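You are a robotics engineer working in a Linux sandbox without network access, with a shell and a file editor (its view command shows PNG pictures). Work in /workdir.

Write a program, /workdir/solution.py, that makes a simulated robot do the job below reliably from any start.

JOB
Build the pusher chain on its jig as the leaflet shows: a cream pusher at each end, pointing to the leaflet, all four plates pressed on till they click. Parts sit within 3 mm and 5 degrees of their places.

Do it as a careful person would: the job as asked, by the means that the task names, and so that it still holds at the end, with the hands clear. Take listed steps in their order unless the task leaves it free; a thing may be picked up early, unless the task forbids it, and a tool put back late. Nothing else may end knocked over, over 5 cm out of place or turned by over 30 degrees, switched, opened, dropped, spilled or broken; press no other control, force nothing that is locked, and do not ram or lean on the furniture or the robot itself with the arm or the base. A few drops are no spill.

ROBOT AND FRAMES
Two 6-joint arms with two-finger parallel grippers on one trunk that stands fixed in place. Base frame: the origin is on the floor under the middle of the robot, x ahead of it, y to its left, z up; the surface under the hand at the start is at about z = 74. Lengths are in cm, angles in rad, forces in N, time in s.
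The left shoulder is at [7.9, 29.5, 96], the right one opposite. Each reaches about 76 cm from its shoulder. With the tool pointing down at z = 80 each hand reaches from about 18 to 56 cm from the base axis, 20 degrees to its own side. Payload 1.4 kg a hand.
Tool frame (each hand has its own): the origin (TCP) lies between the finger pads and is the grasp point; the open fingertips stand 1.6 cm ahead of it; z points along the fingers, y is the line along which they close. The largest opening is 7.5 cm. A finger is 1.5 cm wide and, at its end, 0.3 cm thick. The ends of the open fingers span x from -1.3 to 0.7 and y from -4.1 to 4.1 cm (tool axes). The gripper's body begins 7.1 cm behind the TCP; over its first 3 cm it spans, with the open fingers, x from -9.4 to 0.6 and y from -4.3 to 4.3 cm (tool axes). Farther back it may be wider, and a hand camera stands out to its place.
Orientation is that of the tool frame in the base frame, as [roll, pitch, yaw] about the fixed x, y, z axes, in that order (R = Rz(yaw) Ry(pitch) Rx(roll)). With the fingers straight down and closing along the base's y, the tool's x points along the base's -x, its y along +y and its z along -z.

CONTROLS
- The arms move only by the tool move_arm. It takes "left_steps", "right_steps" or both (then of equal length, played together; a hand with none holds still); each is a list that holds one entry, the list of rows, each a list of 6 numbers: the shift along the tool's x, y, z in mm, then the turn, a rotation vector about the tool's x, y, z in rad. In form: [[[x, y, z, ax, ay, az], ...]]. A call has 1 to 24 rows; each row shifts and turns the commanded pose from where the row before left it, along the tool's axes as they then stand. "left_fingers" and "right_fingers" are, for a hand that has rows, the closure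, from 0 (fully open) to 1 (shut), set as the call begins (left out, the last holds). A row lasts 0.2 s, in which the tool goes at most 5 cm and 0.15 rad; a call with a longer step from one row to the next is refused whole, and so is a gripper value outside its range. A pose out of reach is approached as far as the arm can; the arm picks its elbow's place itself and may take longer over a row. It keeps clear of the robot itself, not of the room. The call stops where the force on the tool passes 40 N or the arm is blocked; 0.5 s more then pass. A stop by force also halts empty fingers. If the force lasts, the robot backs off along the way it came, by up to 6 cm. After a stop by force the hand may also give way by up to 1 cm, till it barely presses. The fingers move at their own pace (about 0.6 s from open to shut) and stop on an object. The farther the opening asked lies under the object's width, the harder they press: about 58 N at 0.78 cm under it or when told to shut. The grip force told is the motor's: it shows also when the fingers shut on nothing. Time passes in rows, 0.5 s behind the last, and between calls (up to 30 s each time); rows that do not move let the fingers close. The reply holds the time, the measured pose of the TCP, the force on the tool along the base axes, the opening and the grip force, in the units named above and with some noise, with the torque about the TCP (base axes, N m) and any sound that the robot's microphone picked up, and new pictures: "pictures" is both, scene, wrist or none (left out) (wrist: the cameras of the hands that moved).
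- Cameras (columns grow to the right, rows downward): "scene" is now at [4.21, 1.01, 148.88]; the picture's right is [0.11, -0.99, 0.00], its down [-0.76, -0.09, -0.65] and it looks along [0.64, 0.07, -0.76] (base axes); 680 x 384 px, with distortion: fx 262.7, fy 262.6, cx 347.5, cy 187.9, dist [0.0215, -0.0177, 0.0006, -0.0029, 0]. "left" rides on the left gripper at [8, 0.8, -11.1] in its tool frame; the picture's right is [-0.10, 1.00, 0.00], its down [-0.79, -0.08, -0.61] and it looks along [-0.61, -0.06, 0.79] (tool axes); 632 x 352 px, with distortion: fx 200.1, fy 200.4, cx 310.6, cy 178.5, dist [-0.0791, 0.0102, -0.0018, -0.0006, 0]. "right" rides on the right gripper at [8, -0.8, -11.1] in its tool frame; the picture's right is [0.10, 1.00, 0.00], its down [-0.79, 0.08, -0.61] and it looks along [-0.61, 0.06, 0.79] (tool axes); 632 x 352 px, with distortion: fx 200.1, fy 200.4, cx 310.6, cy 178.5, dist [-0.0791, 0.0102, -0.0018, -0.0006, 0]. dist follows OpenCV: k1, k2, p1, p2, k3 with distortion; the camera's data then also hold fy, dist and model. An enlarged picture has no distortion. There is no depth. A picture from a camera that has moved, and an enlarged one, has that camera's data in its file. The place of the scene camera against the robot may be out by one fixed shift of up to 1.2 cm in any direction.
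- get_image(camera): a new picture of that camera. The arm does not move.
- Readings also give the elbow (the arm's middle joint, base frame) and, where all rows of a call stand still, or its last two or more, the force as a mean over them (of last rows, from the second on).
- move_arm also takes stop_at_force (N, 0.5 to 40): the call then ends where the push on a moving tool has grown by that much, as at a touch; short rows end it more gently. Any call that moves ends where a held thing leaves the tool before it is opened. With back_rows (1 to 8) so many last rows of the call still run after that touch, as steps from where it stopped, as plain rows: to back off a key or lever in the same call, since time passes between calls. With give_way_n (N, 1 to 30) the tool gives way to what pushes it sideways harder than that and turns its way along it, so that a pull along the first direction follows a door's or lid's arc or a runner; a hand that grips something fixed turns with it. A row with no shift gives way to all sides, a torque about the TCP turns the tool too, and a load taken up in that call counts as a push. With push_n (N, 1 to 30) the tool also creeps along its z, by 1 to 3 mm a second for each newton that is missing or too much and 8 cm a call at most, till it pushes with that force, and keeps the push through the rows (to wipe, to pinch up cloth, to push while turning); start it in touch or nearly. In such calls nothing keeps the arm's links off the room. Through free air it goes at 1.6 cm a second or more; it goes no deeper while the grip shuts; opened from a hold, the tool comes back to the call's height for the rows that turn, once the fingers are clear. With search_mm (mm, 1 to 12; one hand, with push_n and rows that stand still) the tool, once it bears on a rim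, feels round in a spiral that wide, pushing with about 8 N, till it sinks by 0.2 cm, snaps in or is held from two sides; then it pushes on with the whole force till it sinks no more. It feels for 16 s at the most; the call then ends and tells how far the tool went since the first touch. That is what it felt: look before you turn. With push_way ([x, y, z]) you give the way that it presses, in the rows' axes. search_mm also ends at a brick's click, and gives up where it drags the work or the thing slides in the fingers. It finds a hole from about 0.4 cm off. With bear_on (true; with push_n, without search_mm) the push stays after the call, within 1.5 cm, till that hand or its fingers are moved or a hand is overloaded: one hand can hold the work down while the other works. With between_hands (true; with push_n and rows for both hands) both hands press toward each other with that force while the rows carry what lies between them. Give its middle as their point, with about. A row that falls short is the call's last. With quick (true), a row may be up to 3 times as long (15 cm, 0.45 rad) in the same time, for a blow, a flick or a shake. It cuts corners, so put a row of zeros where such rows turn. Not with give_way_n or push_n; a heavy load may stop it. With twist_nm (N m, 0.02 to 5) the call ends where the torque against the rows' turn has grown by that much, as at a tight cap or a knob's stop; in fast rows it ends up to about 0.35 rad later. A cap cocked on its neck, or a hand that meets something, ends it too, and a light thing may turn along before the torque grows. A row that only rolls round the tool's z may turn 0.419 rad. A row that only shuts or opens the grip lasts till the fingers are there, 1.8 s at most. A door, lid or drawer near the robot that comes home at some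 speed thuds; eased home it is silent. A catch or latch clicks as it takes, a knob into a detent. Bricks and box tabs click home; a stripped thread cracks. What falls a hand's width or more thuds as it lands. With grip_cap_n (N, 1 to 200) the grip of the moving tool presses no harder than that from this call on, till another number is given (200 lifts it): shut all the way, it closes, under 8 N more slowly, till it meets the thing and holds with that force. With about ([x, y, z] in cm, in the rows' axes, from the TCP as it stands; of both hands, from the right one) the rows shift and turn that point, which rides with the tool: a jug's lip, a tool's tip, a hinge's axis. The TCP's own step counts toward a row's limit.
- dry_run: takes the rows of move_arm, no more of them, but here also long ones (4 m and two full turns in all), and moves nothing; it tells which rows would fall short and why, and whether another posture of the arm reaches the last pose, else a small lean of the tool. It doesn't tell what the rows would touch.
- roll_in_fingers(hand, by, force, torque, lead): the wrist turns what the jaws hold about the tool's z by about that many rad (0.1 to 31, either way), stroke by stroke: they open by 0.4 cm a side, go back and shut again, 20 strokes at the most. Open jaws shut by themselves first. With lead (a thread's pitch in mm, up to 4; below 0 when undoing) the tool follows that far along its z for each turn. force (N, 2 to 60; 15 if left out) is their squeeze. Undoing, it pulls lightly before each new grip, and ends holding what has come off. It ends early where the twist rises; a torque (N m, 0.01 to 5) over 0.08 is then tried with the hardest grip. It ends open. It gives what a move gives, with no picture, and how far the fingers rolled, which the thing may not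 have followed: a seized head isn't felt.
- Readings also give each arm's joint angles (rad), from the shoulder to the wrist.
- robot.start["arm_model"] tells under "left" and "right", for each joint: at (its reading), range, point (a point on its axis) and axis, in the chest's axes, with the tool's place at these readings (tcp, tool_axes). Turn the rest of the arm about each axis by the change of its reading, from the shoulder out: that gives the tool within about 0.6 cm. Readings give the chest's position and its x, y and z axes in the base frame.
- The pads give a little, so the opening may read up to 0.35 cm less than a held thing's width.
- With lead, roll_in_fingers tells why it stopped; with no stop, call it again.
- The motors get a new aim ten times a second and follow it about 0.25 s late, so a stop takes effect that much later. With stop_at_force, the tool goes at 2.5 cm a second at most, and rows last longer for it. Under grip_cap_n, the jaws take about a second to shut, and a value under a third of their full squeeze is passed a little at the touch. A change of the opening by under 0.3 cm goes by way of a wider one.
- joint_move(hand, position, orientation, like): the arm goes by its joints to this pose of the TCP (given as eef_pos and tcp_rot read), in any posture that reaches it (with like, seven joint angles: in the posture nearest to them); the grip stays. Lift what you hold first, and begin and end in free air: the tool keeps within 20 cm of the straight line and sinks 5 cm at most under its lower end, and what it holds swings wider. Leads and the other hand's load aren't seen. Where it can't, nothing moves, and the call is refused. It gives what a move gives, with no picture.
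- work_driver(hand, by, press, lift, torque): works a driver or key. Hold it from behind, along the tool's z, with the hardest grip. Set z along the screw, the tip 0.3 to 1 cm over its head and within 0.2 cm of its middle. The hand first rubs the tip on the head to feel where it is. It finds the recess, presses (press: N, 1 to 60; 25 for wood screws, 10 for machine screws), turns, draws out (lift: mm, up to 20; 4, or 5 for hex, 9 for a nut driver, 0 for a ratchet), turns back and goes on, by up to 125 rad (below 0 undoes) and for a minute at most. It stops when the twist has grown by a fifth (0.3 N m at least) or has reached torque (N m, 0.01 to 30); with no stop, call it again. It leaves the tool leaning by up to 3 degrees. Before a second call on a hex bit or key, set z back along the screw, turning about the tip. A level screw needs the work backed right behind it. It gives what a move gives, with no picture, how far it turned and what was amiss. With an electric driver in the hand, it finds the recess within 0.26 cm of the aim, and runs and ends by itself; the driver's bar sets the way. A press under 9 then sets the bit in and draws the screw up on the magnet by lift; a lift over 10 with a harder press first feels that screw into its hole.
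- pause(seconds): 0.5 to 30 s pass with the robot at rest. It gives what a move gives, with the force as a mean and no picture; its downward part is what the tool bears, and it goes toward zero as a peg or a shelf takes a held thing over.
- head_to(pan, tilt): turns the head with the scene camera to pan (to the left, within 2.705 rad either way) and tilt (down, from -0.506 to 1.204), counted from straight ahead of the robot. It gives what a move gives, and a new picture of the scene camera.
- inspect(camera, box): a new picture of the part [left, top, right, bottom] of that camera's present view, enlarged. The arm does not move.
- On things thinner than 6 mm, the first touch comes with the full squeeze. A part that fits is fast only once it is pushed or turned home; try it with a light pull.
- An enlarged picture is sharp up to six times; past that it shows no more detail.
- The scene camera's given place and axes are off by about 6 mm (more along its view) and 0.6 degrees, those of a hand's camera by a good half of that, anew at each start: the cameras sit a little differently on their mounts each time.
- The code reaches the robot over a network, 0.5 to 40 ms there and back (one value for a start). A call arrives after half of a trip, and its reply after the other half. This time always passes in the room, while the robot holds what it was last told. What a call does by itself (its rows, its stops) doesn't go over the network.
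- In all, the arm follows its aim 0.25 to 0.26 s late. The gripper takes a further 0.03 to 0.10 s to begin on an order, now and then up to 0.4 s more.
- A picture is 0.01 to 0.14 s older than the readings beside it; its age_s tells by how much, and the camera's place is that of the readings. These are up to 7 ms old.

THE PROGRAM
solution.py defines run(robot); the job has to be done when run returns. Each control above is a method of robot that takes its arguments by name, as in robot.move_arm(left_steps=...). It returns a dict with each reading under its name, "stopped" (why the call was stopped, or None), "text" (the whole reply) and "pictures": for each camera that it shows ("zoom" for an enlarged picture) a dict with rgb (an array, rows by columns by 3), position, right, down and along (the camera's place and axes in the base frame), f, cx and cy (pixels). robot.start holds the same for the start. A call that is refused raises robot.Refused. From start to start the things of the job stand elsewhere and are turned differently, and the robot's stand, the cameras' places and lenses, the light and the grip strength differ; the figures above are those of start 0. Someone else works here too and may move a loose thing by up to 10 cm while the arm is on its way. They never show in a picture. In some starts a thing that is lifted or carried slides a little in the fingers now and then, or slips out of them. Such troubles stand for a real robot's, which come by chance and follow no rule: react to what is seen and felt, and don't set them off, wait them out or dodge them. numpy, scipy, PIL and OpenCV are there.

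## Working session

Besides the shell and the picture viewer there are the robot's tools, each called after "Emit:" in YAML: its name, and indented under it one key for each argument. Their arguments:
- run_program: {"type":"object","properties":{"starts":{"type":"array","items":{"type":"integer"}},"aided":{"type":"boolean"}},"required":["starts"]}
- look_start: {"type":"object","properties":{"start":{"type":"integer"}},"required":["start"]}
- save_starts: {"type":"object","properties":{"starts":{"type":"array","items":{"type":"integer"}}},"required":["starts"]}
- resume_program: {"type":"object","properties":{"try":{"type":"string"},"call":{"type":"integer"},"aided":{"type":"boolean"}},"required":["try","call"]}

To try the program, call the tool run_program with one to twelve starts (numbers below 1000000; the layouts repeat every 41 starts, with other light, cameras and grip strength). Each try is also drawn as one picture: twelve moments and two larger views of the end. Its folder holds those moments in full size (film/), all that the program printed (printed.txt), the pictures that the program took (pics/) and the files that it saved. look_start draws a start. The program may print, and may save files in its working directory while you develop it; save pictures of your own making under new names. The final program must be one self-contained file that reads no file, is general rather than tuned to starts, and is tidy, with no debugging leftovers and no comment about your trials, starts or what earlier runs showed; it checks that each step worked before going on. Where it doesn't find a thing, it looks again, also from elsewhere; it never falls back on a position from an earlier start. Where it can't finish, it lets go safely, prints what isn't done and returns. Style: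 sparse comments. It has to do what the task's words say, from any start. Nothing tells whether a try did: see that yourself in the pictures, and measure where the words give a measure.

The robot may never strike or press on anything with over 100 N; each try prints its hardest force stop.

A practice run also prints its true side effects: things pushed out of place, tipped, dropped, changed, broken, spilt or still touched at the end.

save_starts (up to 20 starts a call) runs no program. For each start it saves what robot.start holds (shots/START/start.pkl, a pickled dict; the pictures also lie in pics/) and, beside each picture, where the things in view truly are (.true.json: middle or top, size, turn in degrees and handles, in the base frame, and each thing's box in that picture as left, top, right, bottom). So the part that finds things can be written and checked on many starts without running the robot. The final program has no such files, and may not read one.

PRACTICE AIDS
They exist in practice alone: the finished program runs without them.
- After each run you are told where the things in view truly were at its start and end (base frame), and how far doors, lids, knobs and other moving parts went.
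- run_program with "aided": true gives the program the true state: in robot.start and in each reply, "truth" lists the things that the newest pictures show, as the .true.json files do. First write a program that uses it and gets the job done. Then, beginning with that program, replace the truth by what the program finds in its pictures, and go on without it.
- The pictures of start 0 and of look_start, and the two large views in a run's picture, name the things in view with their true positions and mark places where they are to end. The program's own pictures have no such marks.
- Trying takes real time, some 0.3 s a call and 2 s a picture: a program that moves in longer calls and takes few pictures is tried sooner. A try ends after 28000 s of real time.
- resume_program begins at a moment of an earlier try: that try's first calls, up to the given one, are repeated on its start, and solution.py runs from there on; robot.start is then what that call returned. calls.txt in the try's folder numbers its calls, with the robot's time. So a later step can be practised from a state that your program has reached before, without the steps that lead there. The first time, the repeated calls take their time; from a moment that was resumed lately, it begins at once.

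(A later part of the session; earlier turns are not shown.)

```bash
cd /workdir && cat src/l_plan.py src/m_work.py src/n_job.py
```

```text
# ---------------------------------------------------------------- planning a transfer

DETOUR = 1.5
LINK = np.array([(-HALF, 0, 0), (HALF, 0, 0)])


class Move:
    """An arm takes a part by a grasp and sets it down at the pose X, a seat or a free spot, for the sake of the part goal."""

    def __init__(self, part, cost=np.inf, arm=None, grasp=None, X=None, seat=None):
        self.part, self.cost, self.arm, self.grasp, self.X, self.seat = part, cost, arm, grasp, X, seat
        self.goal = part

    @property
    def start(self):
        return self.part.X @ self.grasp.start


def behind(x, y):
    return (x > BASE[0] - 2) & (x < BASE[1] + 2) & (y > BASE[3])


def free_spots(bench, kind, terrain, count):
    """Level places for a part on the table or the rack, with the cost of lying near the table's edge."""
    n = 8000
    poses = np.tile(bench.jig, (n, 1, 1))
    poses[:, :3, :3] = Rotation.from_rotvec(np.outer(RNG.integers(24, size=n) * 15 * DEG, UP)).as_matrix()
    poses[:, :2, 3] += np.c_[RNG.uniform(-24, 6, n), RNG.normal(0, 25, n)]
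    points = surface_points(kind)[::2] @ poses[:, :3, :3].swapaxes(1, 2) + poses[:, None, :3, 3]
    high, low = terrain.under(points, 1.0).max(1), terrain.under(points, -0.5).min(1)
    poses[:, 2, 3] = low
    level = (high - low < 0.03) & (low < TABLE + 0.7) & (bench.table.under(points, -2.0).min(1) > 0)
    chosen = np.flatnonzero(level & ~behind(*apply(inv(bench.jig), points).T[:2]).any(0))[:count]
    return poses[chosen], 0.6 * (1 - bench.table.under(points[chosen], -5.0).min(1))


def covered(part, terrain):
    points = apply(part.X, surface_points(part.kind))
    return (terrain.under(points, -0.1) > points[:, 2] + 0.5).mean()


def plan(bench, part, seats):
    """The cheapest next move of a part toward one of the seats; with no seats, to any free spot."""
    grasps, seats = (righting_grasps(part.kind), ()) if part.lying else (grasps_of(part.kind), seats)
    terrain = bench.terrain(part)
    seats = [seat for seat in seats if covered(Part(seat.kind, bench.jig @ seat.pose(seat.release)), terrain) < 0.05]
    G, width, risk, start, span, rest = (np.array([getattr(g, name) for g in grasps])
                                         for name in ("G", "width", "risk", "start", "span", "rest"))
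    doubt = 20 * max(covered(part, terrain) - 0.05, 0) + part.failures
    whims = np.random.default_rng(part.failures).random((2, len(G))) * min(part.failures, 3)
    take, give, best = {}, {}, Move(part)
    for arm, whim in zip(bench.arms, whims):
        take[arm] = risk + grasp_costs(arm, part.X @ start, span, terrain) + doubt + whim
        give[arm] = np.full(len(G), np.inf)
        for seat in seats:
            for turn in seat.turns:
                X = bench.jig @ seat.pose(seat.release, turn)
                cost = grasp_costs(arm, X @ G, width, terrain) + risk
                give[arm] = np.minimum(give[arm], cost)
                g = np.argmin(take[arm] + cost)
                if take[arm][g] + cost[g] < best.cost:
                    best = Move(part, take[arm][g] + cost[g], arm, grasps[g], X, seat)
    least = min(t.min() for t in take.values())
    if best.cost <= least + DETOUR or least == np.inf:
        return best
    spots, edge = free_spots(bench, part.kind, terrain, 400)
    edge += 0.01 * np.linalg.norm(spots[:, :2, 3] - (part.X[:2, 3] + bench.jig[:2, 3]) / 2, axis=1)

    def leg(costs, at, exact):
        """For each spot, the least cost over arms and grasps, and which arm and grasp have it."""
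        table = np.full((len(at), len(bench.arms), len(G)), np.inf)
        for a, arm in enumerate(bench.arms):
            some = np.argsort(costs[arm])[:min(np.isfinite(costs[arm]).sum(), 60)]
            poses = at[:, None] @ rest[some] @ G[some]
            table[:, a, some] = costs[arm][some] + (grasp_costs(arm, poses[0], width[some], terrain) if exact else reach_cost(arm, poses))
        table = table.reshape(len(at), -1)
        return table.min(1), table.argmin(1)

    def both(at, exact):
        first, which = leg(take, at, exact)
        second = leg({arm: give[arm] + risk for arm in give}, at, exact)[0].clip(max=30) if seats else 0
        return first + second + DETOUR, which

    bound = both(spots, False)[0] + edge if len(spots) else []
    for i in np.argsort(bound)[:40]:
        if bound[i] >= best.cost:
            break
        cost, which = both(spots[i:i + 1], True)
        a, g = divmod(which[0], len(G))
        if cost[0] + edge[i] < best.cost:
            best = Move(part, cost[0] + edge[i], bench.arms[a], grasps[g], spots[i] @ rest[g])
    return best


def best_move(bench, part, seats):
    """The part's own next move, or that of a neighbour which is better taken out of its way first."""
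    best = plan(bench, part, seats)
    for other in bench.neighbours(part) if best.cost > 2 * DETOUR else ():
        without = copy.copy(bench)
        without.parts = [p for p in bench.parts if p is not other]
        then = plan(without, part, seats).cost + 1
        if then + DETOUR < best.cost:
            move = plan(bench, other, ())
            move.cost, move.goal = move.cost + then, part
            best = min(best, move, key=lambda m: m.cost)
    return best


class Seat:
    """A place in the chain, in the jig's frame. A part coming down may first touch at entry and is let go at release."""

    def __init__(self, kind, x, z, entry, release):
        self.kind, self.x, self.z, self.entry, self.release = kind, x, z, entry, release
        self.turns = (0,) if kind == PUSHER else (0, np.pi)

    def pose(self, z=None, turn=0):
        return pose([self.x, 0, self.z if z is None else z], rz(turn))

    def misfit(self, jig, X):
        """How far a part at X lies beside this seat, and how far its highest edge lies above it."""
        D = inv(jig @ self.pose()) @ X
        ends = [apply(D @ pose(R=rz(turn)), LINK) - LINK for turn in self.turns]
        aside = min(np.linalg.norm(miss[:, :2], axis=1).max() for miss in ends)
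        return aside, apply(D, lift_to(stadium(HALF, RADIUS, 2), 0))[:, 2].max()

    def takes(self, jig, X):
        """Whether a part at X is in this seat, or for a plate, on its pins and ready to be pressed."""
        aside, proud = self.misfit(jig, X)
        most = {PIN: (0.2, 0.2), INNER: (0.4, 0.55)}.get(self.kind, (0.4 - 0.3 * proud, 0.9))
        return aside < most[0] and -0.5 < proud < most[1]


PIN_SEATS = [Seat(PIN, x, FLOOR, FRAME, FLOOR) for x in POCKETS]
INNER_SEATS = [Seat(INNER, x + PITCH, FLOOR + PLATE, FLOOR + PIN_TOP, FLOOR + PLATE) for x in POCKETS]
PLAIN_SEATS = [Seat(PLAIN, x, FLOOR + SHOULDER, FLOOR + PIN_TOP, FLOOR + 2.42) for x in POCKETS[1:3]]
PUSHER_SEATS = [Seat(PUSHER, x, FLOOR + SHOULDER, FLOOR + PIN_TOP, FLOOR + 2.42) for x in POCKETS[::3]]
STAGES = PIN_SEATS, INNER_SEATS, PLAIN_SEATS, PUSHER_SEATS


def astray(bench, part):
    """Whether a part lies on its side, on the jig, or behind it, where the growing chain would bar the hand."""
    x, y, _ = apply(inv(bench.jig) @ part.X, surface_points(part.kind)).T
    return part.lying or (((x > BASE[0] - 0.5) & (x < BASE[1] + 0.5) & (y > BASE[2] + 0.5)) | behind(x, y)).any()


# ---------------------------------------------------------------- picking and placing

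class Grip:
    """A part in a hand; H is its pose in the tool's frame."""

    def __init__(self, move):
        self.arm, self.part, self.width, self.H = move.arm, move.part, move.grasp.width, inv(move.grasp.G)
        self.part.X = move.start @ self.H
        skew = (2.0 if self.part.kind == PLAIN else 1.4) * DEG
        self.slack = np.array([0.25, 0.05, 0.2, skew, 5 * DEG, 6 * DEG if self.width < 1 else skew])
        self.asked, self.clicks = max(self.width - 1.2, 0), self.arm.clicks

    @property
    def X(self):
        return self.arm.T @ self.H

    @property
    def holds(self):
        return self.width - 0.5 < self.arm.gap < self.width + 0.3

    def tool_for(self, X):
        return X @ inv(self.H)

    @twice
    def check(self):
        self.measure(self.arm.look(apply(self.X, MIDDLE[self.part.kind]), 7))

    def measure(self, view):
        """Finds how the part sits in the fingers, where it may have slid."""
        arm, part, X = self.arm, self.part, self.X
        if not self.holds:
            raise Setback(f"the {part.kind} is no longer between the fingers")

        def worth(found):
            jump = twist_between(self.H, inv(arm.T) @ found.X, np.zeros(3)) / self.slack
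            edge_on = part.kind in (PLAIN, PUSHER) and unit(view.X[:3, 3] - found.X[:3, 3]) @ found.X[:3, 2] < 0.1
            return found.score - 0.005 * jump @ jump - edge_on

        found, R = Fit(X), np.kron(np.eye(2), arm.T[:3, :3])
        for slack in (self.slack, self.slack * (2.8, 1.5, 2.8, 1.5, 2.8, 1.5)):
            if worth(found) < 0.7:
                again = best_fit(3, 0.7, part.shape, X, [view], R * slack ** 2 @ R.T, pivot=arm.T[:3, 3], rounds=3, worth=worth)
                found = again if worth(again) > worth(found) + 0.02 else found
        log(f"in hand {found.score:.2f} share {found.share:.2f} gap {arm.gap} d {twist_between(self.H, inv(arm.T) @ found.X, np.zeros(3)) * [10, 10, 10, 57, 57, 57]}", view, [(part.shape, found.X)])  #DBG
        if found.score < (0.3 if part.lying else 0.5):
            raise Setback(f"the {part.kind} does not sit in the fingers as it should")
        self.H = inv(arm.T) @ found.X

    def make_sure_of_room(self, X, terrain):
        if terrain.depth(self.tool_for(X), BULK, 0.5) > 0:
            raise Setback(f"the hand has no room with the {self.part.kind} as it is held")

    def carry(self, X, terrain):
        self.make_sure_of_room(X, terrain)
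        self.arm.travel(self.tool_for(X), terrain, apply(self.H, surface_points(self.part.kind)))

    def lower(self, X):
        self.arm.glide(self.tool_for(raised(X, 0.5)), 0.5)
        self.arm.servo(0.15, 0.2)
        self.arm.glide(self.tool_for(raised(X, -0.3)), 0.3, 1)

    def let_go(self, X):
        arm = self.arm
        arm.fingers(self.width + SLACK)
        arm.grip, self.part.X, self.part.cov, self.part.checked = None, X, spread(0.25, 0.2, 3, 3), False
        arm.glide(shifted(self.tool_for(X), backward(arm.goal) * 3.5), 0.7, 1)


def approach(bench, move, seats):
    """Brings a hand over a part, and plans anew from what the hand's camera sees of it and its neighbours."""
    wanted, seen = move.goal, []
    while move.cost < np.inf:
        bench.focus = move.part
        bench.park(but=move.arm)
        move.arm.travel(shifted(move.start, backward(move.start) * 4.5), bench.terrain(), opening=move.grasp.span + SLACK)
        if move.part in seen:
            return move
        seen.append(move.part)
        bench.confirm(move.arm, move.part)
        bench.check_neighbours(move.arm, move.part)
        move = best_move(bench, wanted, seats)
    bench.focus = wanted
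    raise Setback(f"no hand can get at one {wanted.kind}")


def pick(bench, move):
    arm, part, back, clicks = move.arm, move.part, backward(move.start), move.arm.clicks
    arm.servo(0.15, 0.4)
    arm.glide(shifted(move.start, back * 1.8))
    arm.servo(0.1, 0.3)
    bench.confirm(arm, part)
    T = move.start
    arm.glide(shifted(T, back * 0.7), 0.5)
    arm.servo(0.08, 0.2)
    touches = bench.terrain(part).depth(T, finger_points(move.grasp.span + SLACK), -0.1) > -0.05
    arm.glide(raised(T, -0.1 if touches else 0), 0.4)
    arm.servo(0.08, 0.08, tries=5)
    miss = arm.T[:3, 3] - T[:3, 3]
    most = 0.6 if part.failures > 1 else 0.42
    if miss[2] > most or abs(miss @ T[:3, 1]) > most or np.linalg.norm(miss[:2]) > 0.7:
        log(f"blocked {miss * 10}")  #DBG
        raise Setback(f"the fingers do not get round the {part.kind}")
    arm.grip = grip = Grip(move)
    arm.fingers(grip.asked)
    log(f"shut gap {arm.gap} for {grip.width} touches {touches} miss {twist_between(T, arm.T) * [10, 10, 10, 57, 57, 57]} F {arm.force}")  #DBG
    if not grip.holds or arm.clicks > clicks:
        arm.fingers(move.grasp.span + SLACK)
        arm.grip = None
        raise Setback(f"the fingers have missed the {part.kind}")
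    arm.glide(shifted(T, back * (4.5 if astray(bench, part) else 2.5)), 0.6, 1)
    grip.check()
    return grip


def set_down(bench, grip, X):
    grip.carry(raised(X, 2.0), bench.terrain(grip.part))
    grip.arm.servo(0.2, 0.4)
    grip.check()
    grip.make_sure_of_room(X, bench.terrain(grip.part))
    grip.lower(X)
    grip.let_go(X)


def site_shape(bench):
    shape = Shape(0.15)
    shape.add(FIXTURE, np.eye(4))
    for part in bench.parts:
        if part.seat:
            shape.add(part.shape, part.seat.pose(), thin=3)
    return shape


def sight_jig(bench, view, jig, seat, slack, part, X):
    """The jig's pose as this arm sees it near the seat, with the part at X in the way."""
    pivot, shape = apply(jig, (seat.x, 0, FLOOR + 1)), site_shape(bench)
    others = [(part.shape, X), *things(p for p in bench.loose() if p is not part)]
    found = best_fit(3, 0.65, shape, jig, [view], slack, others, pivot)
    log(f"jig {found.score:.2f} n {found.count} d {twist_between(jig, found.X, pivot) * [10, 10, 10, 57, 57, 57]}", view, [(shape, found.X)], others)  #DBG
    if found.score < 0.35:
        raise Setback("the hand's camera does not make out the jig")
    return found.X


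@twice
def sight_both(bench, grip, seat, jig, slack):
    view = grip.arm.look(apply(jig, (seat.x, 0, seat.entry)), 10)
    grip.measure(view)
    return sight_jig(bench, view, jig, seat, slack, grip.part, grip.X)


def line_up(bench, grip, seat, turn, jig):
    """Holds the part just over its seat, and returns the jig's pose as the arm sees it there."""
    arm = grip.arm
    for height, slack in ((2.2, spread(0.25, 0.25, 0.3, 0.4)), (0.6, spread(0.08, 0.08, 0.15, 0.2))):
        arm.glide(grip.tool_for(jig @ seat.pose(seat.entry + height, turn)), 0.6)
        arm.servo(0.15, 0.2)
        jig = sight_both(bench, grip, seat, jig, slack)
        grip.make_sure_of_room(bench.jig @ seat.pose(seat.release, turn), bench.terrain(grip.part))
    arm.glide(grip.tool_for(jig @ seat.pose(seat.entry + 0.17, turn)), 0.3)
    for _ in range(3):
        arm.servo(0.15, 0.12)
        arm.trim(grip.H[:3, 3], 0.016 if seat.kind == PIN else 0.028)
        if arm.caught or grip.X[2, 3] - TABLE < seat.entry + 0.5:
            break
    return jig


def slide_down(grip, seat, turn, jig, retry):
    """Works an inner link past the shoulders of its pins, bearing on them lightly, and tells whether it is down."""
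    def lower(z, wiggle=False):
        nudge = RNG.uniform(-1, 1, 6) * (0.1, 0.1, 0, 0, 0, 0.02) * wiggle
        grip.arm.glide(grip.tool_for(moved(jig @ seat.pose(z, turn), nudge)), 0.35)
        state(grip, jig, seat, turn, f"down {z - seat.z:.2f}")  #DBG
        return seat.misfit(jig, grip.X)

    for depth in np.r_[np.arange(-0.3, 0.4, 0.2), np.arange(0.5, 1.45, 0.1)]:
        aside, proud = lower(FLOOR + SHOULDER - depth, depth > (0 if retry else 0.55))
        if aside > 0.35 or proud < 1.4:
            break
        grip.arm.trim(grip.H[:3, 3], 0.025, 5)
    if aside > 0.35 or proud > 1.65:
        return False
    if lower(seat.z - 0.1)[1] > 0.3:
        lower(seat.z - 0.6)
    return lower(seat.z - 0.1)[1] < 0.8


def insert(bench, grip, seat, X):
    """Lets the part go into its seat; returns the jig's pose as the arm sees it."""
    arm, jig, turn = grip.arm, bench.jig, 0 if (inv(bench.jig) @ X)[0, 0] > 0 else np.pi
    grip.carry(jig @ seat.pose(seat.entry + 2.2, turn), bench.terrain(grip.part))
    for retry in range(4):
        jig = line_up(bench, grip, seat, turn, jig)
        state(grip, jig, seat, turn, "over")  #DBG
        if slide_down(grip, seat, turn, jig, retry) if seat.kind == INNER else arm.caught or seat.misfit(jig, grip.X)[0] < 0.1:
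            grip.let_go(jig @ seat.pose(seat.release, turn))
            return jig
    raise Setback(f"the {seat.kind} does not go into its place")


@twice
def examine(bench, arm, part, seat, jig):
    """Finds a part that has been let go at its seat; returns how well it matches, and the jig's pose as the arm sees it."""
    view = arm.look(apply(jig, (seat.x, 0, seat.entry)), 9)
    jig = sight_jig(bench, view, jig, seat, spread(0.1, 0.1, 0.15, 0.2), part, part.X)
    others, slack = [(site_shape(bench), raised(jig, -0.15))], spread(0.15, 0.2, {PIN: 4, INNER: 0.7}.get(part.kind, 2), 2)
    found = best_fit(3, 0.75, part.shape, part.X, [view], slack, others, part.middle, rounds=3)
    D = inv(jig @ seat.pose()) @ found.X  #DBG
    log(f"examine {found.score:.2f} {D[:3, 3] * 10} rot {rotvec(D[:3, :3] @ rz(0 if D[0, 0] > 0 else np.pi)) / DEG}", view, [(part.shape, found.X)], others)  #DBG
    if found.score < 0.35:
        raise Setback(f"the {part.kind} is not where it was let go")
    part.X = found.X
    return found.score, jig


def pressing_pose(bench, arm, part, seat):
    """The shut fingertips' pose on top of a plate, in the jig's frame."""
    top, terrain = BAR_TOP if part.kind == PUSHER else PLATE, bench.terrain(part)
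    ways = list(itertools.product(np.arange(4) * 90 * DEG, PITCHES))
    local = seat.pose(seat.release) @ np.array([hold((0, 0, top), closing, pitch, top) for closing, pitch in ways])
    poses = bench.jig @ local
    cost = reach_cost(arm, poses) + [(pitch / 0.5) ** 2 for _, pitch in ways]
    cost[(terrain.depth(poses, BULK, 1.0) > -0.7) | (terrain.depth(poses, finger_points(0.0), 0.2) > -0.1)] = np.inf
    if cost.min() == np.inf:
        raise Setback(f"the fingertips cannot get at the {part.kind}")
    log(f"press {np.array(ways[np.argmin(cost)]) / DEG}")  #DBG
    return local[np.argmin(cost)]


def press(bench, arm, part, seat, jig):
    """Presses a plate with the shut fingertips, ever harder, until it has clicked; False if it is not on its pins."""
    local, clicks = pressing_pose(bench, arm, part, seat), arm.clicks
    arm.travel(raised(jig @ local, 2.5), bench.terrain(), opening=0)
    arm.servo(0.2, 0.3)
    score, jig = examine(bench, arm, part, seat, jig)
    if score > 0.7 and not seat.takes(jig, part.X):
        return False
    T = jig @ local
    arm.glide(raised(T, 0.4), 0.5)
    arm.servo(0.08, 0.15)
    arm.glide(raised(T, -0.4), 0.3, 1)
    lead = arm.lead
    for force in range(4, 25, 4):
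        if T[2, 3] - arm.T[2, 3] > 0.6 + 0.02 * force:
            break
        arm.bear_down(4)
        log(f"   force {force} off {jig[:3, :3].T @ (arm.T[:3, 3] - T[:3, 3]) * 10} F {arm.force} clicks {arm.clicks}")  #DBG
        if arm.clicks > clicks and force >= 8:
            break
    arm.lead = lead
    arm.glide(raised(T, 0.5), 0.3)
    arm.glide(raised(T, 3.5), 1.0, 1)
    if not bench.spare_clicks():
        raise Setback(f"the {part.kind} has not clicked")
    return True


def seat_part(bench, arm, part, seat, X):
    """Puts a part in its seat, unless it lies there already, and makes sure that it is home."""
    home, plate, clicks = False, part.kind in (PLAIN, PUSHER), arm.clicks
    try:
        jig = insert(bench, arm.grip, seat, X) if arm.grip else bench.jig
        if plate:
            home = arm.clicks > clicks or press(bench, arm, part, seat, jig)
        else:
            jig = examine(bench, arm, part, seat, jig)[1]
            home = seat.takes(jig, part.X)
    finally:
        if home or (plate and arm.clicks > clicks):
            part.seat, part.X = seat, bench.jig @ seat.pose()
        if not part.seat: log("NOT SEATED")  #DBG
    part.failures += not part.seat


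# ---------------------------------------------------------------- the job

MOST_STEPS, MOST_SETBACKS, MOST_SEARCHES = 70, 14, 3


def choose(bench, seats):
    """The next move and the seats that it leads to. Whatever lies on or behind the jig goes first."""
    kind = seats[0].kind
    strays = [p for p in bench.loose() if astray(bench, p)]
    if len(strays) == 1 and strays[0].kind == kind:
        options = [(strays, seats)]
    else:
        options = [([p for p in strays if p.failures < 4], ())]
    for parts, goal in options + [([p for p in bench.loose() if p.kind == kind], seats)]:
        move = min((best_move(bench, p, goal) for p in parts), key=lambda m: m.cost, default=None)
        if move and move.cost < np.inf:
            return move, goal
    for part in bench.loose():
        for arm in bench.hover(part.middle) if part.kind == kind and not part.checked else ():
            bench.confirm(arm, part)
            bench.check_neighbours(arm, part)
            return choose(bench, seats)
    bench.focus = None
    if lacking(kind, bench.parts) and bench.searches < MOST_SEARCHES and bench.search(kind):
        return choose(bench, seats)
    raise Setback(f"no {kind} is to be found within reach")


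def step(bench, seats):
    move = approach(bench, *choose(bench, seats))
    part = move.part
    log(f"== {part.kind} {part.X[:2, 3]} {move.arm.side} w{move.grasp.width}/{move.grasp.span} pitch {np.arccos(min(1, -move.start[2, 2])) / DEG:.0f} to {move.seat.x if move.seat else move.X[:3, 3]} cost {move.cost:.1f}")  #DBG
    for seat in seats:
        if seat.kind == part.kind and seat.takes(bench.jig, part.X) and (part.failures < 2 or bench.spare_clicks()):
            return seat_part(bench, move.arm, part, seat, part.X)
    grip = pick(bench, move)
    if move.seat:
        seat_part(bench, move.arm, part, move.seat, move.X)
    else:
        if part.lying:
            bench.surveyed, bench.trouble = None, move.X[:3, 3]
        set_down(bench, grip, move.X)


def free_hands(bench):
    """Puts back whatever a hand still holds, and lifts the hands off the work."""
    for arm in bench.arms:
        grip, arm.grip = arm.grip, None
        if grip:
            if arm.gap > grip.asked + 0.15 and not grip.part.seat:
                with contextlib.suppress(Setback):
                    grip.carry(raised(grip.part.X, 2.0), bench.terrain(grip.part))
                    grip.lower(grip.part.X)
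            arm.fingers(max(arm.gap + 0.3, grip.width) + SLACK)
        if not arm.parked:
            with contextlib.suppress(Setback):
                arm.glide(raised(arm.goal, 4), 0.8)


def note_mishap(bench):
    """Remembers the part that gave trouble, and where to look for it."""
    bench.focus.checked = False
    bench.mishaps.append(copy.copy(bench.focus))
    place = next((arm.grip.X[:3, 3] for arm in bench.arms if arm.grip and not arm.grip.holds), bench.focus.middle)
    bench.trouble = np.r_[place[:2], bench.terrain().under(place, 1.0)]


def build(bench):
    setbacks = 0
    for _ in range(MOST_STEPS):
        stage, bench.focus = bench.stage(), None
        if stage is None or setbacks > MOST_SETBACKS:
            return
        try:
            if bench.surveyed is not stage:
                free_hands(bench)
                bench.prepare()
                bench.survey()
                bench.surveyed = stage
            step(bench, bench.open_seats(stage))
        except Setback as setback:
            print("Setback:", setback)
            setbacks, bench.surveyed = setbacks + 1, None
            if bench.focus:
                note_mishap(bench)


def run(robot):
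    bench = Bench(robot)
    try:
        build(bench)
    finally:
        for _ in range(3):
            with contextlib.suppress(Setback):
                free_hands(bench)
                bench.park()
    missing = [f"{seat.kind} {stage.index(seat) + 1}" for stage in STAGES for seat in bench.open_seats(stage)]
    print("Not done: " + ", ".join(missing) if missing else "The chain is built, and all four plates have clicked.")
```

```bash
cd /workdir && cat src/g_terrain.py src/h_arm.py src/i_grasp.py
```

```text
# ---------------------------------------------------------------- heights over the table

CELL, CORNER, CELLS = 0.1, np.array([5.0, -70.0]), np.array([850, 1400])
TRUNK = prism(rect(0, 16.3, -43.5, 43.5), 0, 86.5)


class Terrain:
    """The height of the highest thing over each cell of the table."""

    def __init__(self, heights, things=()):
        self.heights, self.grown = heights.copy(), {}
        for shape, X in things:
            for solid in shape.solids:
                self.stamp(solid, X)

    def stamp(self, solid, X):
        corners = apply(X, solid.points)[:, :2]
        low, high = self.cells(corners.min(0)), self.cells(corners.max(0)) + 1
        x, y = np.meshgrid(*(CORNER[i] + np.arange(low[i], high[i]) * CELL for i in (0, 1)), indexing="ij")
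        planes = solid.planes @ inv(X)
        lean = np.where(np.abs(planes[:, 2]) < 1e-6, 1e-6, planes[:, 2])
        z = -(x[..., None] * planes[:, 0] + y[..., None] * planes[:, 1] + planes[:, 3]) / lean
        top, bottom = z[..., lean > 0].min(2), z[..., lean < 0].max(2)
        patch = self.heights[low[0]:high[0], low[1]:high[1]]
        patch[top >= bottom] = np.maximum(patch, top)[top >= bottom]

    @staticmethod
    def cells(points):
        return np.rint((points[..., :2] - CORNER) / CELL).astype(int).clip(0, CELLS - 1)

    def under(self, points, grow=0.0):
        """The highest height within grow of each point; the lowest for a negative grow."""
        if grow not in self.grown:
            size = 2 * round(abs(grow) / CELL) + 1
            kernel = cv2.getStructuringElement(cv2.MORPH_ELLIPSE if size < 22 else cv2.MORPH_RECT, (size, size))
            self.grown[grow] = (cv2.dilate if grow > 0 else cv2.erode)(self.heights, kernel)
        at = self.cells(points)
        return self.grown[grow][at[..., 0], at[..., 1]]

    def depth(self, poses, points, grow):
        """How far the points, riding on each of the poses, reach into the terrain."""
        world = points @ poses[..., :3, :3].swapaxes(-1, -2) + poses[..., None, :3, 3]
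        return (self.under(world, grow) - world[..., 2]).max(-1)


@functools.cache
def finger_points(gap):
    points = []
    for z in np.r_[np.arange(TIP, -3.9, -0.3), np.arange(-4.05, -5.3, -0.19), -6.2]:
        inner, outer, back = finger_section(z, gap)
        across = np.linspace(back, TIP_FRONT, int((TIP_FRONT - back) / 0.5) + 2 if z > -3 else 2)
        points += [(x, outer, z) for x in across] + [(x, inner, z) for x in (across if z == TIP else across[[0, -1]])]
        points += [(back, y, z) for y in np.linspace(inner, outer, int((outer - inner) / 0.55) + 2)[1:-1]]
    return np.r_[points, np.multiply(points, (1, -1, 1))]


BULK = np.array([*itertools.product(np.linspace(-9.4, 0.8, 7), np.linspace(-4.4, 4.4, 7), [-7.1]),
                 *((x, y, z) for x, z in ((9, -10.4), (7.1, -11.8), (10.45, -12.3), (8.55, -13.7)) for y in (-2.3, 0, 2.3)),
                 *itertools.product((-9.4, -4.4, 1.0, 4.0), (-5.0, 0, 5.0), (-11.0, -16.0, -22.0))])


@functools.cache
def surface_points(kind):
    """Points along the edges of a part's bodies."""
    points = []
    for solid in SHAPES[kind].solids:
        for ring in np.split(solid.points, 2):
            closed = np.r_[ring, ring[:1]]
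            run = np.r_[0, np.linalg.norm(np.diff(closed, axis=0), axis=1).cumsum()]
            points.append(np.stack([np.interp(np.arange(0, run[-1], 0.45), run, c) for c in closed.T], 1))
    return np.concatenate(points)


# ---------------------------------------------------------------- driving an arm

OPEN = 7.5
DEAD_BAND = np.array([0.0052, 0.011, 0.003, 0.002, 0.003, 0.003])
STIFFNESS = np.array([80, 80, 80, 10, 10, 10]) * 100  # N cm per rad


class Setback(Exception):
    """A step did not work out."""


def twice(look):
    """Gives a look that ends in a setback a second chance."""
    @functools.wraps(look)
    def again(*args):
        with contextlib.suppress(Setback):
            return look(*args)
        print("   AGAIN", look.__name__)  #DBG
        return look(*args)
    return again


class Arm:
    """One arm. T is where its tool truly is, goal where it should be; the command leads the goal by lead."""

    def __init__(self, robot, side):
        self.robot, self.side, self.cal = robot, side, Calibration(side)
        self.frame = View(robot.start["pictures"][side])
        self.q, self.play, self.drag, self.lead = np.zeros((4, 6))
        self.clicks, self.grip = 0, None
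        self.note(robot.start)
        self.play, self.aim = np.zeros(6), self.q
        self.goal, self.parked = self.T, False

    @property
    def T(self):
        return self.cal.hand(self.q, self.play)

    @property
    def caught(self):
        """Whether the held part has clicked home."""
        return self.grip is not None and self.clicks > self.grip.clicks

    def note(self, reply):
        angles = Rotation.from_euler("xyz", reply[self.side + "_tcp_rot"]).as_matrix()
        q = joints_for(self.side, pose(reply[self.side + "_eef_pos"], angles))
        self.play = np.clip(self.play + (q - self.q) / np.maximum(BACKLASH, 1e-3), -1, 1)
        self.q, self.gap = q, reply[self.side + "_finger_gap"]
        self.clicks += any(word in str(reply.get("heard")) for word in ("snap", "click"))
        self.force = np.array(reply.get(self.side + "_mean force", reply[self.side + "_wrist_force"]))  #DBG
        if reply.get("heard"): print("   HEARD", reply["heard"])  #DBG

    def call(self, control, **arguments):
        try:
            reply = control(**arguments)
        except self.robot.Refused as refusal:
            raise Setback(f"the robot refused a call: {refusal}")
        if self.side + "_eef_pos" in reply:
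            self.note(reply)
        return reply

    def send(self, aims, still=0, opening=None):
        """Plays the commanded joint angles as rows; a stop raises Setback."""
        rows, before, last = [], self.q - BACKLASH * self.play, self.aim
        for aim in aims:
            step = inv(forward(self.side, last)) @ forward(self.side, aim)
            pieces = int(max(np.linalg.norm(step[:3, 3]) / 4.0, np.linalg.norm(rotvec(step[:3, :3])) / 0.12)) + 1
            poses = [forward(self.side, q) for q in np.linspace(last, aim, pieces + 1)]
            for A, B in zip(poses, poses[1:]):
                step = inv(A) @ B
                rows.append([*map(float, step[:3, 3] * 10), *map(float, rotvec(step[:3, :3]))])
            last = aim
        rows += [[0.0] * 6] * still
        fingers = {} if opening is None else {self.side + "_fingers": float(np.clip(1 - opening / OPEN, 0, 1))}
        self.parked = False
        for i in range(0, len(rows), 24):
            reply = self.call(self.robot.move_arm, **{self.side + "_steps": [rows[i:i + 24]]}, **fingers)
            if reply["stopped"] or "out of reach" in reply["text"] or "would meet" in reply["text"]:
                self.aim, self.goal, self.lead, self.drag = self.q, self.T, np.zeros(6), np.zeros(6)
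                print("STOP", reply["stopped"], self.q, [l[-110:] for l in reply["text"].splitlines() if "reach" in l])  #DBG
                raise Setback(f"the {self.side} arm fell short: {reply['stopped'] or 'out of reach'}")
        went = self.q - BACKLASH * self.play - before
        self.drag = np.where(np.abs(went) > 0.006, np.sign(went), self.drag + (last - self.aim - went) / DEAD_BAND).clip(-1, 1)
        self.aim = last

    def follow(self, path, still=0, opening=None):
        """Moves along joint angles, taking up the dead band of each joint that turns back."""
        aims, last, drag = [], self.aim, self.drag
        for q in path:
            step = q + self.lead - last
            way = np.sign(step) * (np.abs(step) > 0.0012)
            self.lead = self.lead + way * np.maximum(0.7 - way * drag, 0) * DEAD_BAND
            drag = (drag + (q + self.lead - last) / DEAD_BAND).clip(-1, 1)
            last = q + self.lead
            aims.append(last)
        self.send(aims, still, opening)

    def glide(self, goal, pace=1.5, still=0, opening=None):
        """A straight line to the goal, at so many cm a row."""
        start, twist = self.goal, twist_between(self.goal, goal)
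        n = int(max(np.linalg.norm(twist[:3]) / pace, np.linalg.norm(twist[3:]) / 0.08)) + 1
        path = [self.cal.joints(moved(start, twist * (k + 1) / n)) for k in range(n)]
        if leeway(np.array(path)).min() < -0.01:
            raise Setback(f"the {self.side} arm cannot reach that")
        self.goal = goal
        self.follow(path, still, opening)

    def servo(self, across=0.05, height=0.15, turn=0.6 * DEG, tries=8):
        """Works the tool toward its goal."""
        for _ in range(tries):
            miss = twist_between(self.T, self.goal)
            over = np.r_[[np.linalg.norm(miss[:2]) > across] * 2, abs(miss[2]) > height, np.abs(miss[3:]) > turn]
            if self.caught or not over.any():
                break
            step = (miss * np.where(over, 0.75, 0.25)).clip(-1, 1)
            self.lead = self.lead + self.cal.joints(moved(self.goal, step)) - self.cal.joints(self.goal)
            self.follow([self.cal.joints(self.goal)])
        print("   servo", _, twist_between(self.T, self.goal) * [10, 10, 10, 57, 57, 57])  #DBG

    def trim(self, point, across, tries=36):
        """Brings a point that rides on the tool right over its goal, by the wrist's finer steps alone."""
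        for k in range(tries):
            miss = twist_between(self.T, self.goal, apply(self.T, point))[[0, 1, 5]]
            if self.caught or np.abs(miss * (1, 1, 3)).max() < across + 0.001 * k:
                break
            X, points, axes = chain(self.side, self.q)
            slopes = np.c_[np.cross(axes, apply(X, point) - points)[:, :2], axes[:, 2]][3:].T
            step = np.linalg.solve(slopes, miss).clip(-0.012, 0.012)
            matters = np.abs(step) * np.linalg.norm(slopes * [[1], [1], [3]], axis=0) > 0.6 * across
            self.lead = self.lead + np.r_[0, 0, 0, 0.7 * step * matters]
            self.follow([self.cal.joints(self.goal)])
        print("   trim", k, miss * [10, 10, 57])  #DBG

    def bear_down(self, force):
        """Adds so many newtons to the push of the fingertips, by the joints' spring, so that they do not slide."""
        X, points, axes = chain(self.side, self.q)
        self.lead = self.lead - force * np.cross(axes, apply(X, (0, 0, TIP)) - points)[:, 2] / STIFFNESS
        self.send(np.linspace(self.aim, self.cal.joints(self.goal) + self.lead, 4)[1:], 2)

    def fingers(self, opening):
        self.send([], 4, opening)

    def route(self, goal, terrain, load):
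        """Joint angles from here to the goal, no higher over the terrain than is needed."""
        start = self.goal
        ends = self.cal.joints(start), self.cal.joints(goal)
        n = int(max(distance(start, goal) / 2.0, np.abs(ends[1] - ends[0]).max() / 0.06)) + 2
        poses = np.array([self.cal.hand(q) for q in np.linspace(*ends, n + 1)])
        poses[:, 2, 3] = np.linspace(start[2, 3], goal[2, 3], n + 1)
        lift = np.maximum(terrain.depth(poses, np.r_[finger_points(round(self.gap, 1)), load], 1.5) + 1.3,
                          terrain.depth(poses, BULK, 2.0) + 1.5).clip(0)
        apart = np.abs(np.arange(n + 1) - np.arange(n + 1)[:, None])
        lift = (lift - np.maximum(apart - 1, 0) * 0.8).max(1)
        lifted = [raised(X, h) for X, h in zip(poses, lift)]
        rise = [raised(start, h) for h in np.arange(1.5, lift[0], 1.5)]
        fall = [raised(goal, h) for h in np.arange(0, lift[-1], 1.5)][::-1]
        return [self.within_reach(X) for X in rise + lifted + fall]

    def within_reach(self, X):
        """Joint angles for a pose, which is drawn in toward the shoulder if it is too far out."""
        inward = unit((shoulder(self.side) - X[:3, 3]) * (1, 1, 0))
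        for way in np.arange(0, 15, 0.3):
            q = self.cal.joints(shifted(X, inward * way))
            if q[2] > LOWEST[2]:
                break
        return q.clip(LOWEST, HIGHEST)

    def travel(self, goal, terrain, load=np.zeros((0, 3)), opening=None):
        if leeway(self.cal.joints(goal)) < 0:
            raise Setback(f"the {self.side} arm cannot reach that")
        path = self.route(goal, terrain, load)
        self.goal, self.lead = goal, self.drag * DEAD_BAND
        self.follow(path, 1, opening)
        if np.abs(self.aim - self.q).max() > 0.045:
            self.aim = self.q + self.drag * DEAD_BAND
            self.lead = self.aim - self.cal.joints(goal)

    def camera(self, values=None):
        return self.cal.hand(self.q, self.play, values) @ self.cal.lens(values)

    def look(self, point=None, half=None):
        """A picture: the whole view, or so many cm to either side of a point."""
        if point is None:
            picture = self.call(self.robot.get_image, camera=self.side)["pictures"][self.side]
        else:
            self.frame.X = self.camera()
            wide = min(half * self.frame.scale(point) / self.frame.size[0], 0.5) * self.frame.size
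            middle = self.frame.project(point)[0].clip(wide, self.frame.size - wide)
            box = [int(v) for v in (*(middle - wide), *(middle + wide))]
            picture = self.call(self.robot.inspect, camera=self.side, box=box)["pictures"]["zoom"]
        view = View(picture, self.camera())
        view.blockers = [(gripper(round(self.gap, 1)), inv(self.cal.lens()))]
        return view


# ---------------------------------------------------------------- choosing grasps

PITCHES = np.arange(-45, 31, 7.5) * DEG
ALONG, ACROSS = 90 * DEG, 0.0
SLACK = 1.0
MIDDLE = {PIN: (0, 0, 0.8), INNER: (0, 0, 0.9), PLAIN: (0, 0, 0.15), PUSHER: (0, 1.1, 0.4)}


def hold(point, closing, pitch, depth):
    """The tool's pose whose pads are centred on the point, with the fingertips' lowest corner at the depth."""
    R = tool(closing, pitch)
    levels = np.linspace(TIP, -2, 73)
    edges = [np.c_[x, 0 * levels, levels] @ R.T for x in (finger_section(levels, 0)[2], 0 * levels + TIP_FRONT)]
    lowest = min(e[0, 2] for e in edges)
    tip = np.linspace(edges[0][0], edges[1][0], 25)
    sides = [np.r_[tip[::way], e] if e[0, 2] > lowest + 1e-6 else e for e, way in zip(edges, (-1, 1))]
    middle = np.mean([[np.interp(lowest + point[2] - depth, s[:, 2], s[:, i]) for i in (0, 1)] for s in sides], 0)
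    return pose([point[0] - middle[0], point[1] - middle[1], depth - lowest], R)


class Grasp:
    """The tool's pose G in a held part's frame, and the pose rest over a free spot in which the part is let go.

    A skewed grasp starts from another pose and swings the part round.
    """

    def __init__(self, G, width, risk, pivot=(0, 0, 0), skew=0.0, rest=np.eye(4)):
        self.G, self.width, self.risk, self.rest = G, width, risk, rest
        self.start = moved(G, np.r_[0, 0, 0, UP * skew], np.array(pivot))
        self.span = round(width / np.cos(skew) + 1.9 * abs(np.tan(skew)), 2)


def clears(kind, G, width):
    return SHAPES[kind].gap(apply(G, finger_points(width + SLACK))).min() > 0.12


@functools.cache
def grasps_of(kind):
    ways = {
        PIN: [((0, 0, 1.3), ALONG, 0.65, 4.38, 0, 0)]
        + [((x, 0, 1.3), a * DEG, 0.65, 0.78, 1.2, 0) for x in (-HALF, HALF) for a in range(0, 180, 20)],
        INNER: [((0, 0, 1.4), ALONG, 0.55, 5.4, 0.4, 0)]
        + [((x, 0, 1.4), ACROSS, 0.45, 1.8, 0.5 * abs(x) + abs(skew) / 10, skew * DEG)
           for x in (0, -1.5, 1.5) for skew in (0, -20, 20, -40, 40)],
        PLAIN: [((x, 0, max(d, -0.05) + 0.17), closing, d, width, risk + 0.3 * abs(x) + extra, 0)
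                for x, closing, width, risk in ((0, ACROSS, 1.8, 0), (-1, ACROSS, 1.8, 0), (1, ACROSS, 1.8, 0), (0, ALONG, 5.4, 0.8))
                for d, extra in ((-0.15, 0), (0, 0.15), (0.1, 1.5))]
        + [((0, 0, 0.17), ACROSS, 0, 1.8, 4, skew * DEG) for skew in (-30, 30)],
        PUSHER: [((0, y, 0.9), ALONG, 0.48, 1.2, 0.2 * abs(y - 1.9), 0) for y in (0.6, 1.9, 3.2, 4.5)]
        + [((0, 3.8, 0.9), ALONG, 0.48, 1.2, 4, skew * DEG) for skew in (-30, 30)],
    }[kind]
    found = []
    for (point, closing, depth, width, risk, skew), pitch, turn in itertools.product(ways, PITCHES, (0, np.pi)):
        G = hold(point, closing + turn, pitch, depth)
        if clears(kind, G, width) and (not skew or pitch < -25 * DEG):
            lean = (pitch / (30 * DEG)) ** 2 * (0.7 if pitch < 0 else 0.3) * (1.7 if kind in (PLAIN, INNER) else 1)
            found.append(Grasp(G, width, risk + lean, point, skew))
    return found


@functools.cache
def righting_grasps(kind):
    """Grasps of a link that lies on its side. Let go nearly upright, it falls onto its plate; held across, it stays as it is."""
    lying, found = ON_ITS_SIDE[kind], []
    ways = {
        PIN: [((0, 0, 0.15), ALONG, 0.3, 5.4, 0)] + [((x, 0, 1.5), ALONG, 0.17, 0.78, 2) for x in (-HALF, HALF)],
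        INNER: [((0, 0, 0.9), ALONG, 0.3, 5.4, 0), ((0, 0, 0.9), ACROSS, 0.6, 1.8, 1)],
    }[kind]
    for (point, closing, depth, width, risk), pitch, turn in itertools.product(ways, PITCHES, (0, np.pi)):
        G = inv(lying) @ hold(apply(lying, point), closing + turn, pitch, depth)
        for last in (PITCHES[[0, 1, 6, -2, -1]] if closing == ALONG else [pitch]) if clears(kind, G, width) else ():
            rest = pose(R=tool(closing + turn, last) @ G[:3, :3].T)
            lowest = min(apply(rest, surface_points(kind))[:, 2].min(), apply(rest @ G, finger_points(width))[:, 2].min() - 0.2)
            lean = min(tilt_of(rest), np.pi - tilt_of(rest) if kind == INNER else np.pi) / DEG
            cost = risk + np.clip((lean - (35 if kind == PIN else 25)) / 5, 0, 5) + 0.5 * (pitch ** 2 + last ** 2)
            found.append(Grasp(G, width, cost, rest=shifted(rest, -np.r_[apply(rest, MIDDLE[kind])[:2], lowest])))
    return found


def reach_cost(arm, poses):
    """Rises as the poses, or those 5 cm above them, come near the arm's limits or its own shoulder."""
    above = poses.copy()
    above[..., 2, 3] += 5
    q = np.stack([arm.cal.rough_joints(poses), arm.cal.rough_joints(above)])
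    room = np.minimum(leeway(q), (q[..., 2] - 0.58) * 0.6).min(0)
    lens = (poses @ (10.4, 0, -12.5, 1))[..., :2]
    column = np.linalg.norm(lens - shoulder(arm.side)[:2], axis=-1)
    cost = 0.8 * (1 - room / 0.25).clip(0) ** 2 + 30 * (0.05 - room).clip(0)
    cost += 0.25 * (15 - column).clip(0) + 2 * (q[0, ..., 2] - 2.45).clip(0)
    return np.where((leeway(q).min(0) > 0.05) & (column > 9.5), cost, np.inf)


def room_cost(terrain, poses, widths):
    """Rises as the open fingers come near anything; infinite where the hand does not fit."""
    cost = np.where(terrain.depth(poses, BULK, 1.0) > -0.7, np.inf, 0.0)
    for width in np.unique(widths):
        these = np.flatnonzero((widths == width) & np.isfinite(cost))
        shut = terrain.depth(poses[these], finger_points(width), 0.1)
        depths = [terrain.depth(poses[these], finger_points(width + SLACK), grow) for grow in (0.1, 0.3, 0.5)]
        cost[these] += np.where((shut > 0.09) | (depths[0] > 0.22), np.inf, 0)
        cost[these] += 6 * (depths[0] - 0.07).clip(0) + 1.2 * (depths[1] > 0.2) + 0.3 * (depths[2] > 0.2)
    return cost


def trunk_cost(arm, X):
    """The robot keeps the hand, as if it were wide open, off its trunk and shoulder."""
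    if X[0, 3] > 32:
        return 0.0
    hull = apply(forward(arm.side, arm.cal.rough_joints(X)), np.r_[BULK, finger_points(OPEN)[::3]])
    gap = min(TRUNK.gap(hull).min(), np.linalg.norm(hull[:, :2] - shoulder(arm.side)[:2], axis=1).min() - 6.5)
    return 1.5 * max(2.2 - gap, 0) if gap > 0.7 else np.inf


def grasp_costs(arm, poses, widths, terrain):
    cost = reach_cost(arm, poses)
    able = np.flatnonzero(np.isfinite(cost))
    cost[able] += room_cost(terrain, poses[able], widths[able]) + [trunk_cost(arm, X) for X in poses[able]]
    return cost


def backward(T):
    """The way out of a grasp: as near to straight up as the pads allow."""
    return unit(UP - T[:3, 1] * T[2, 1])
```

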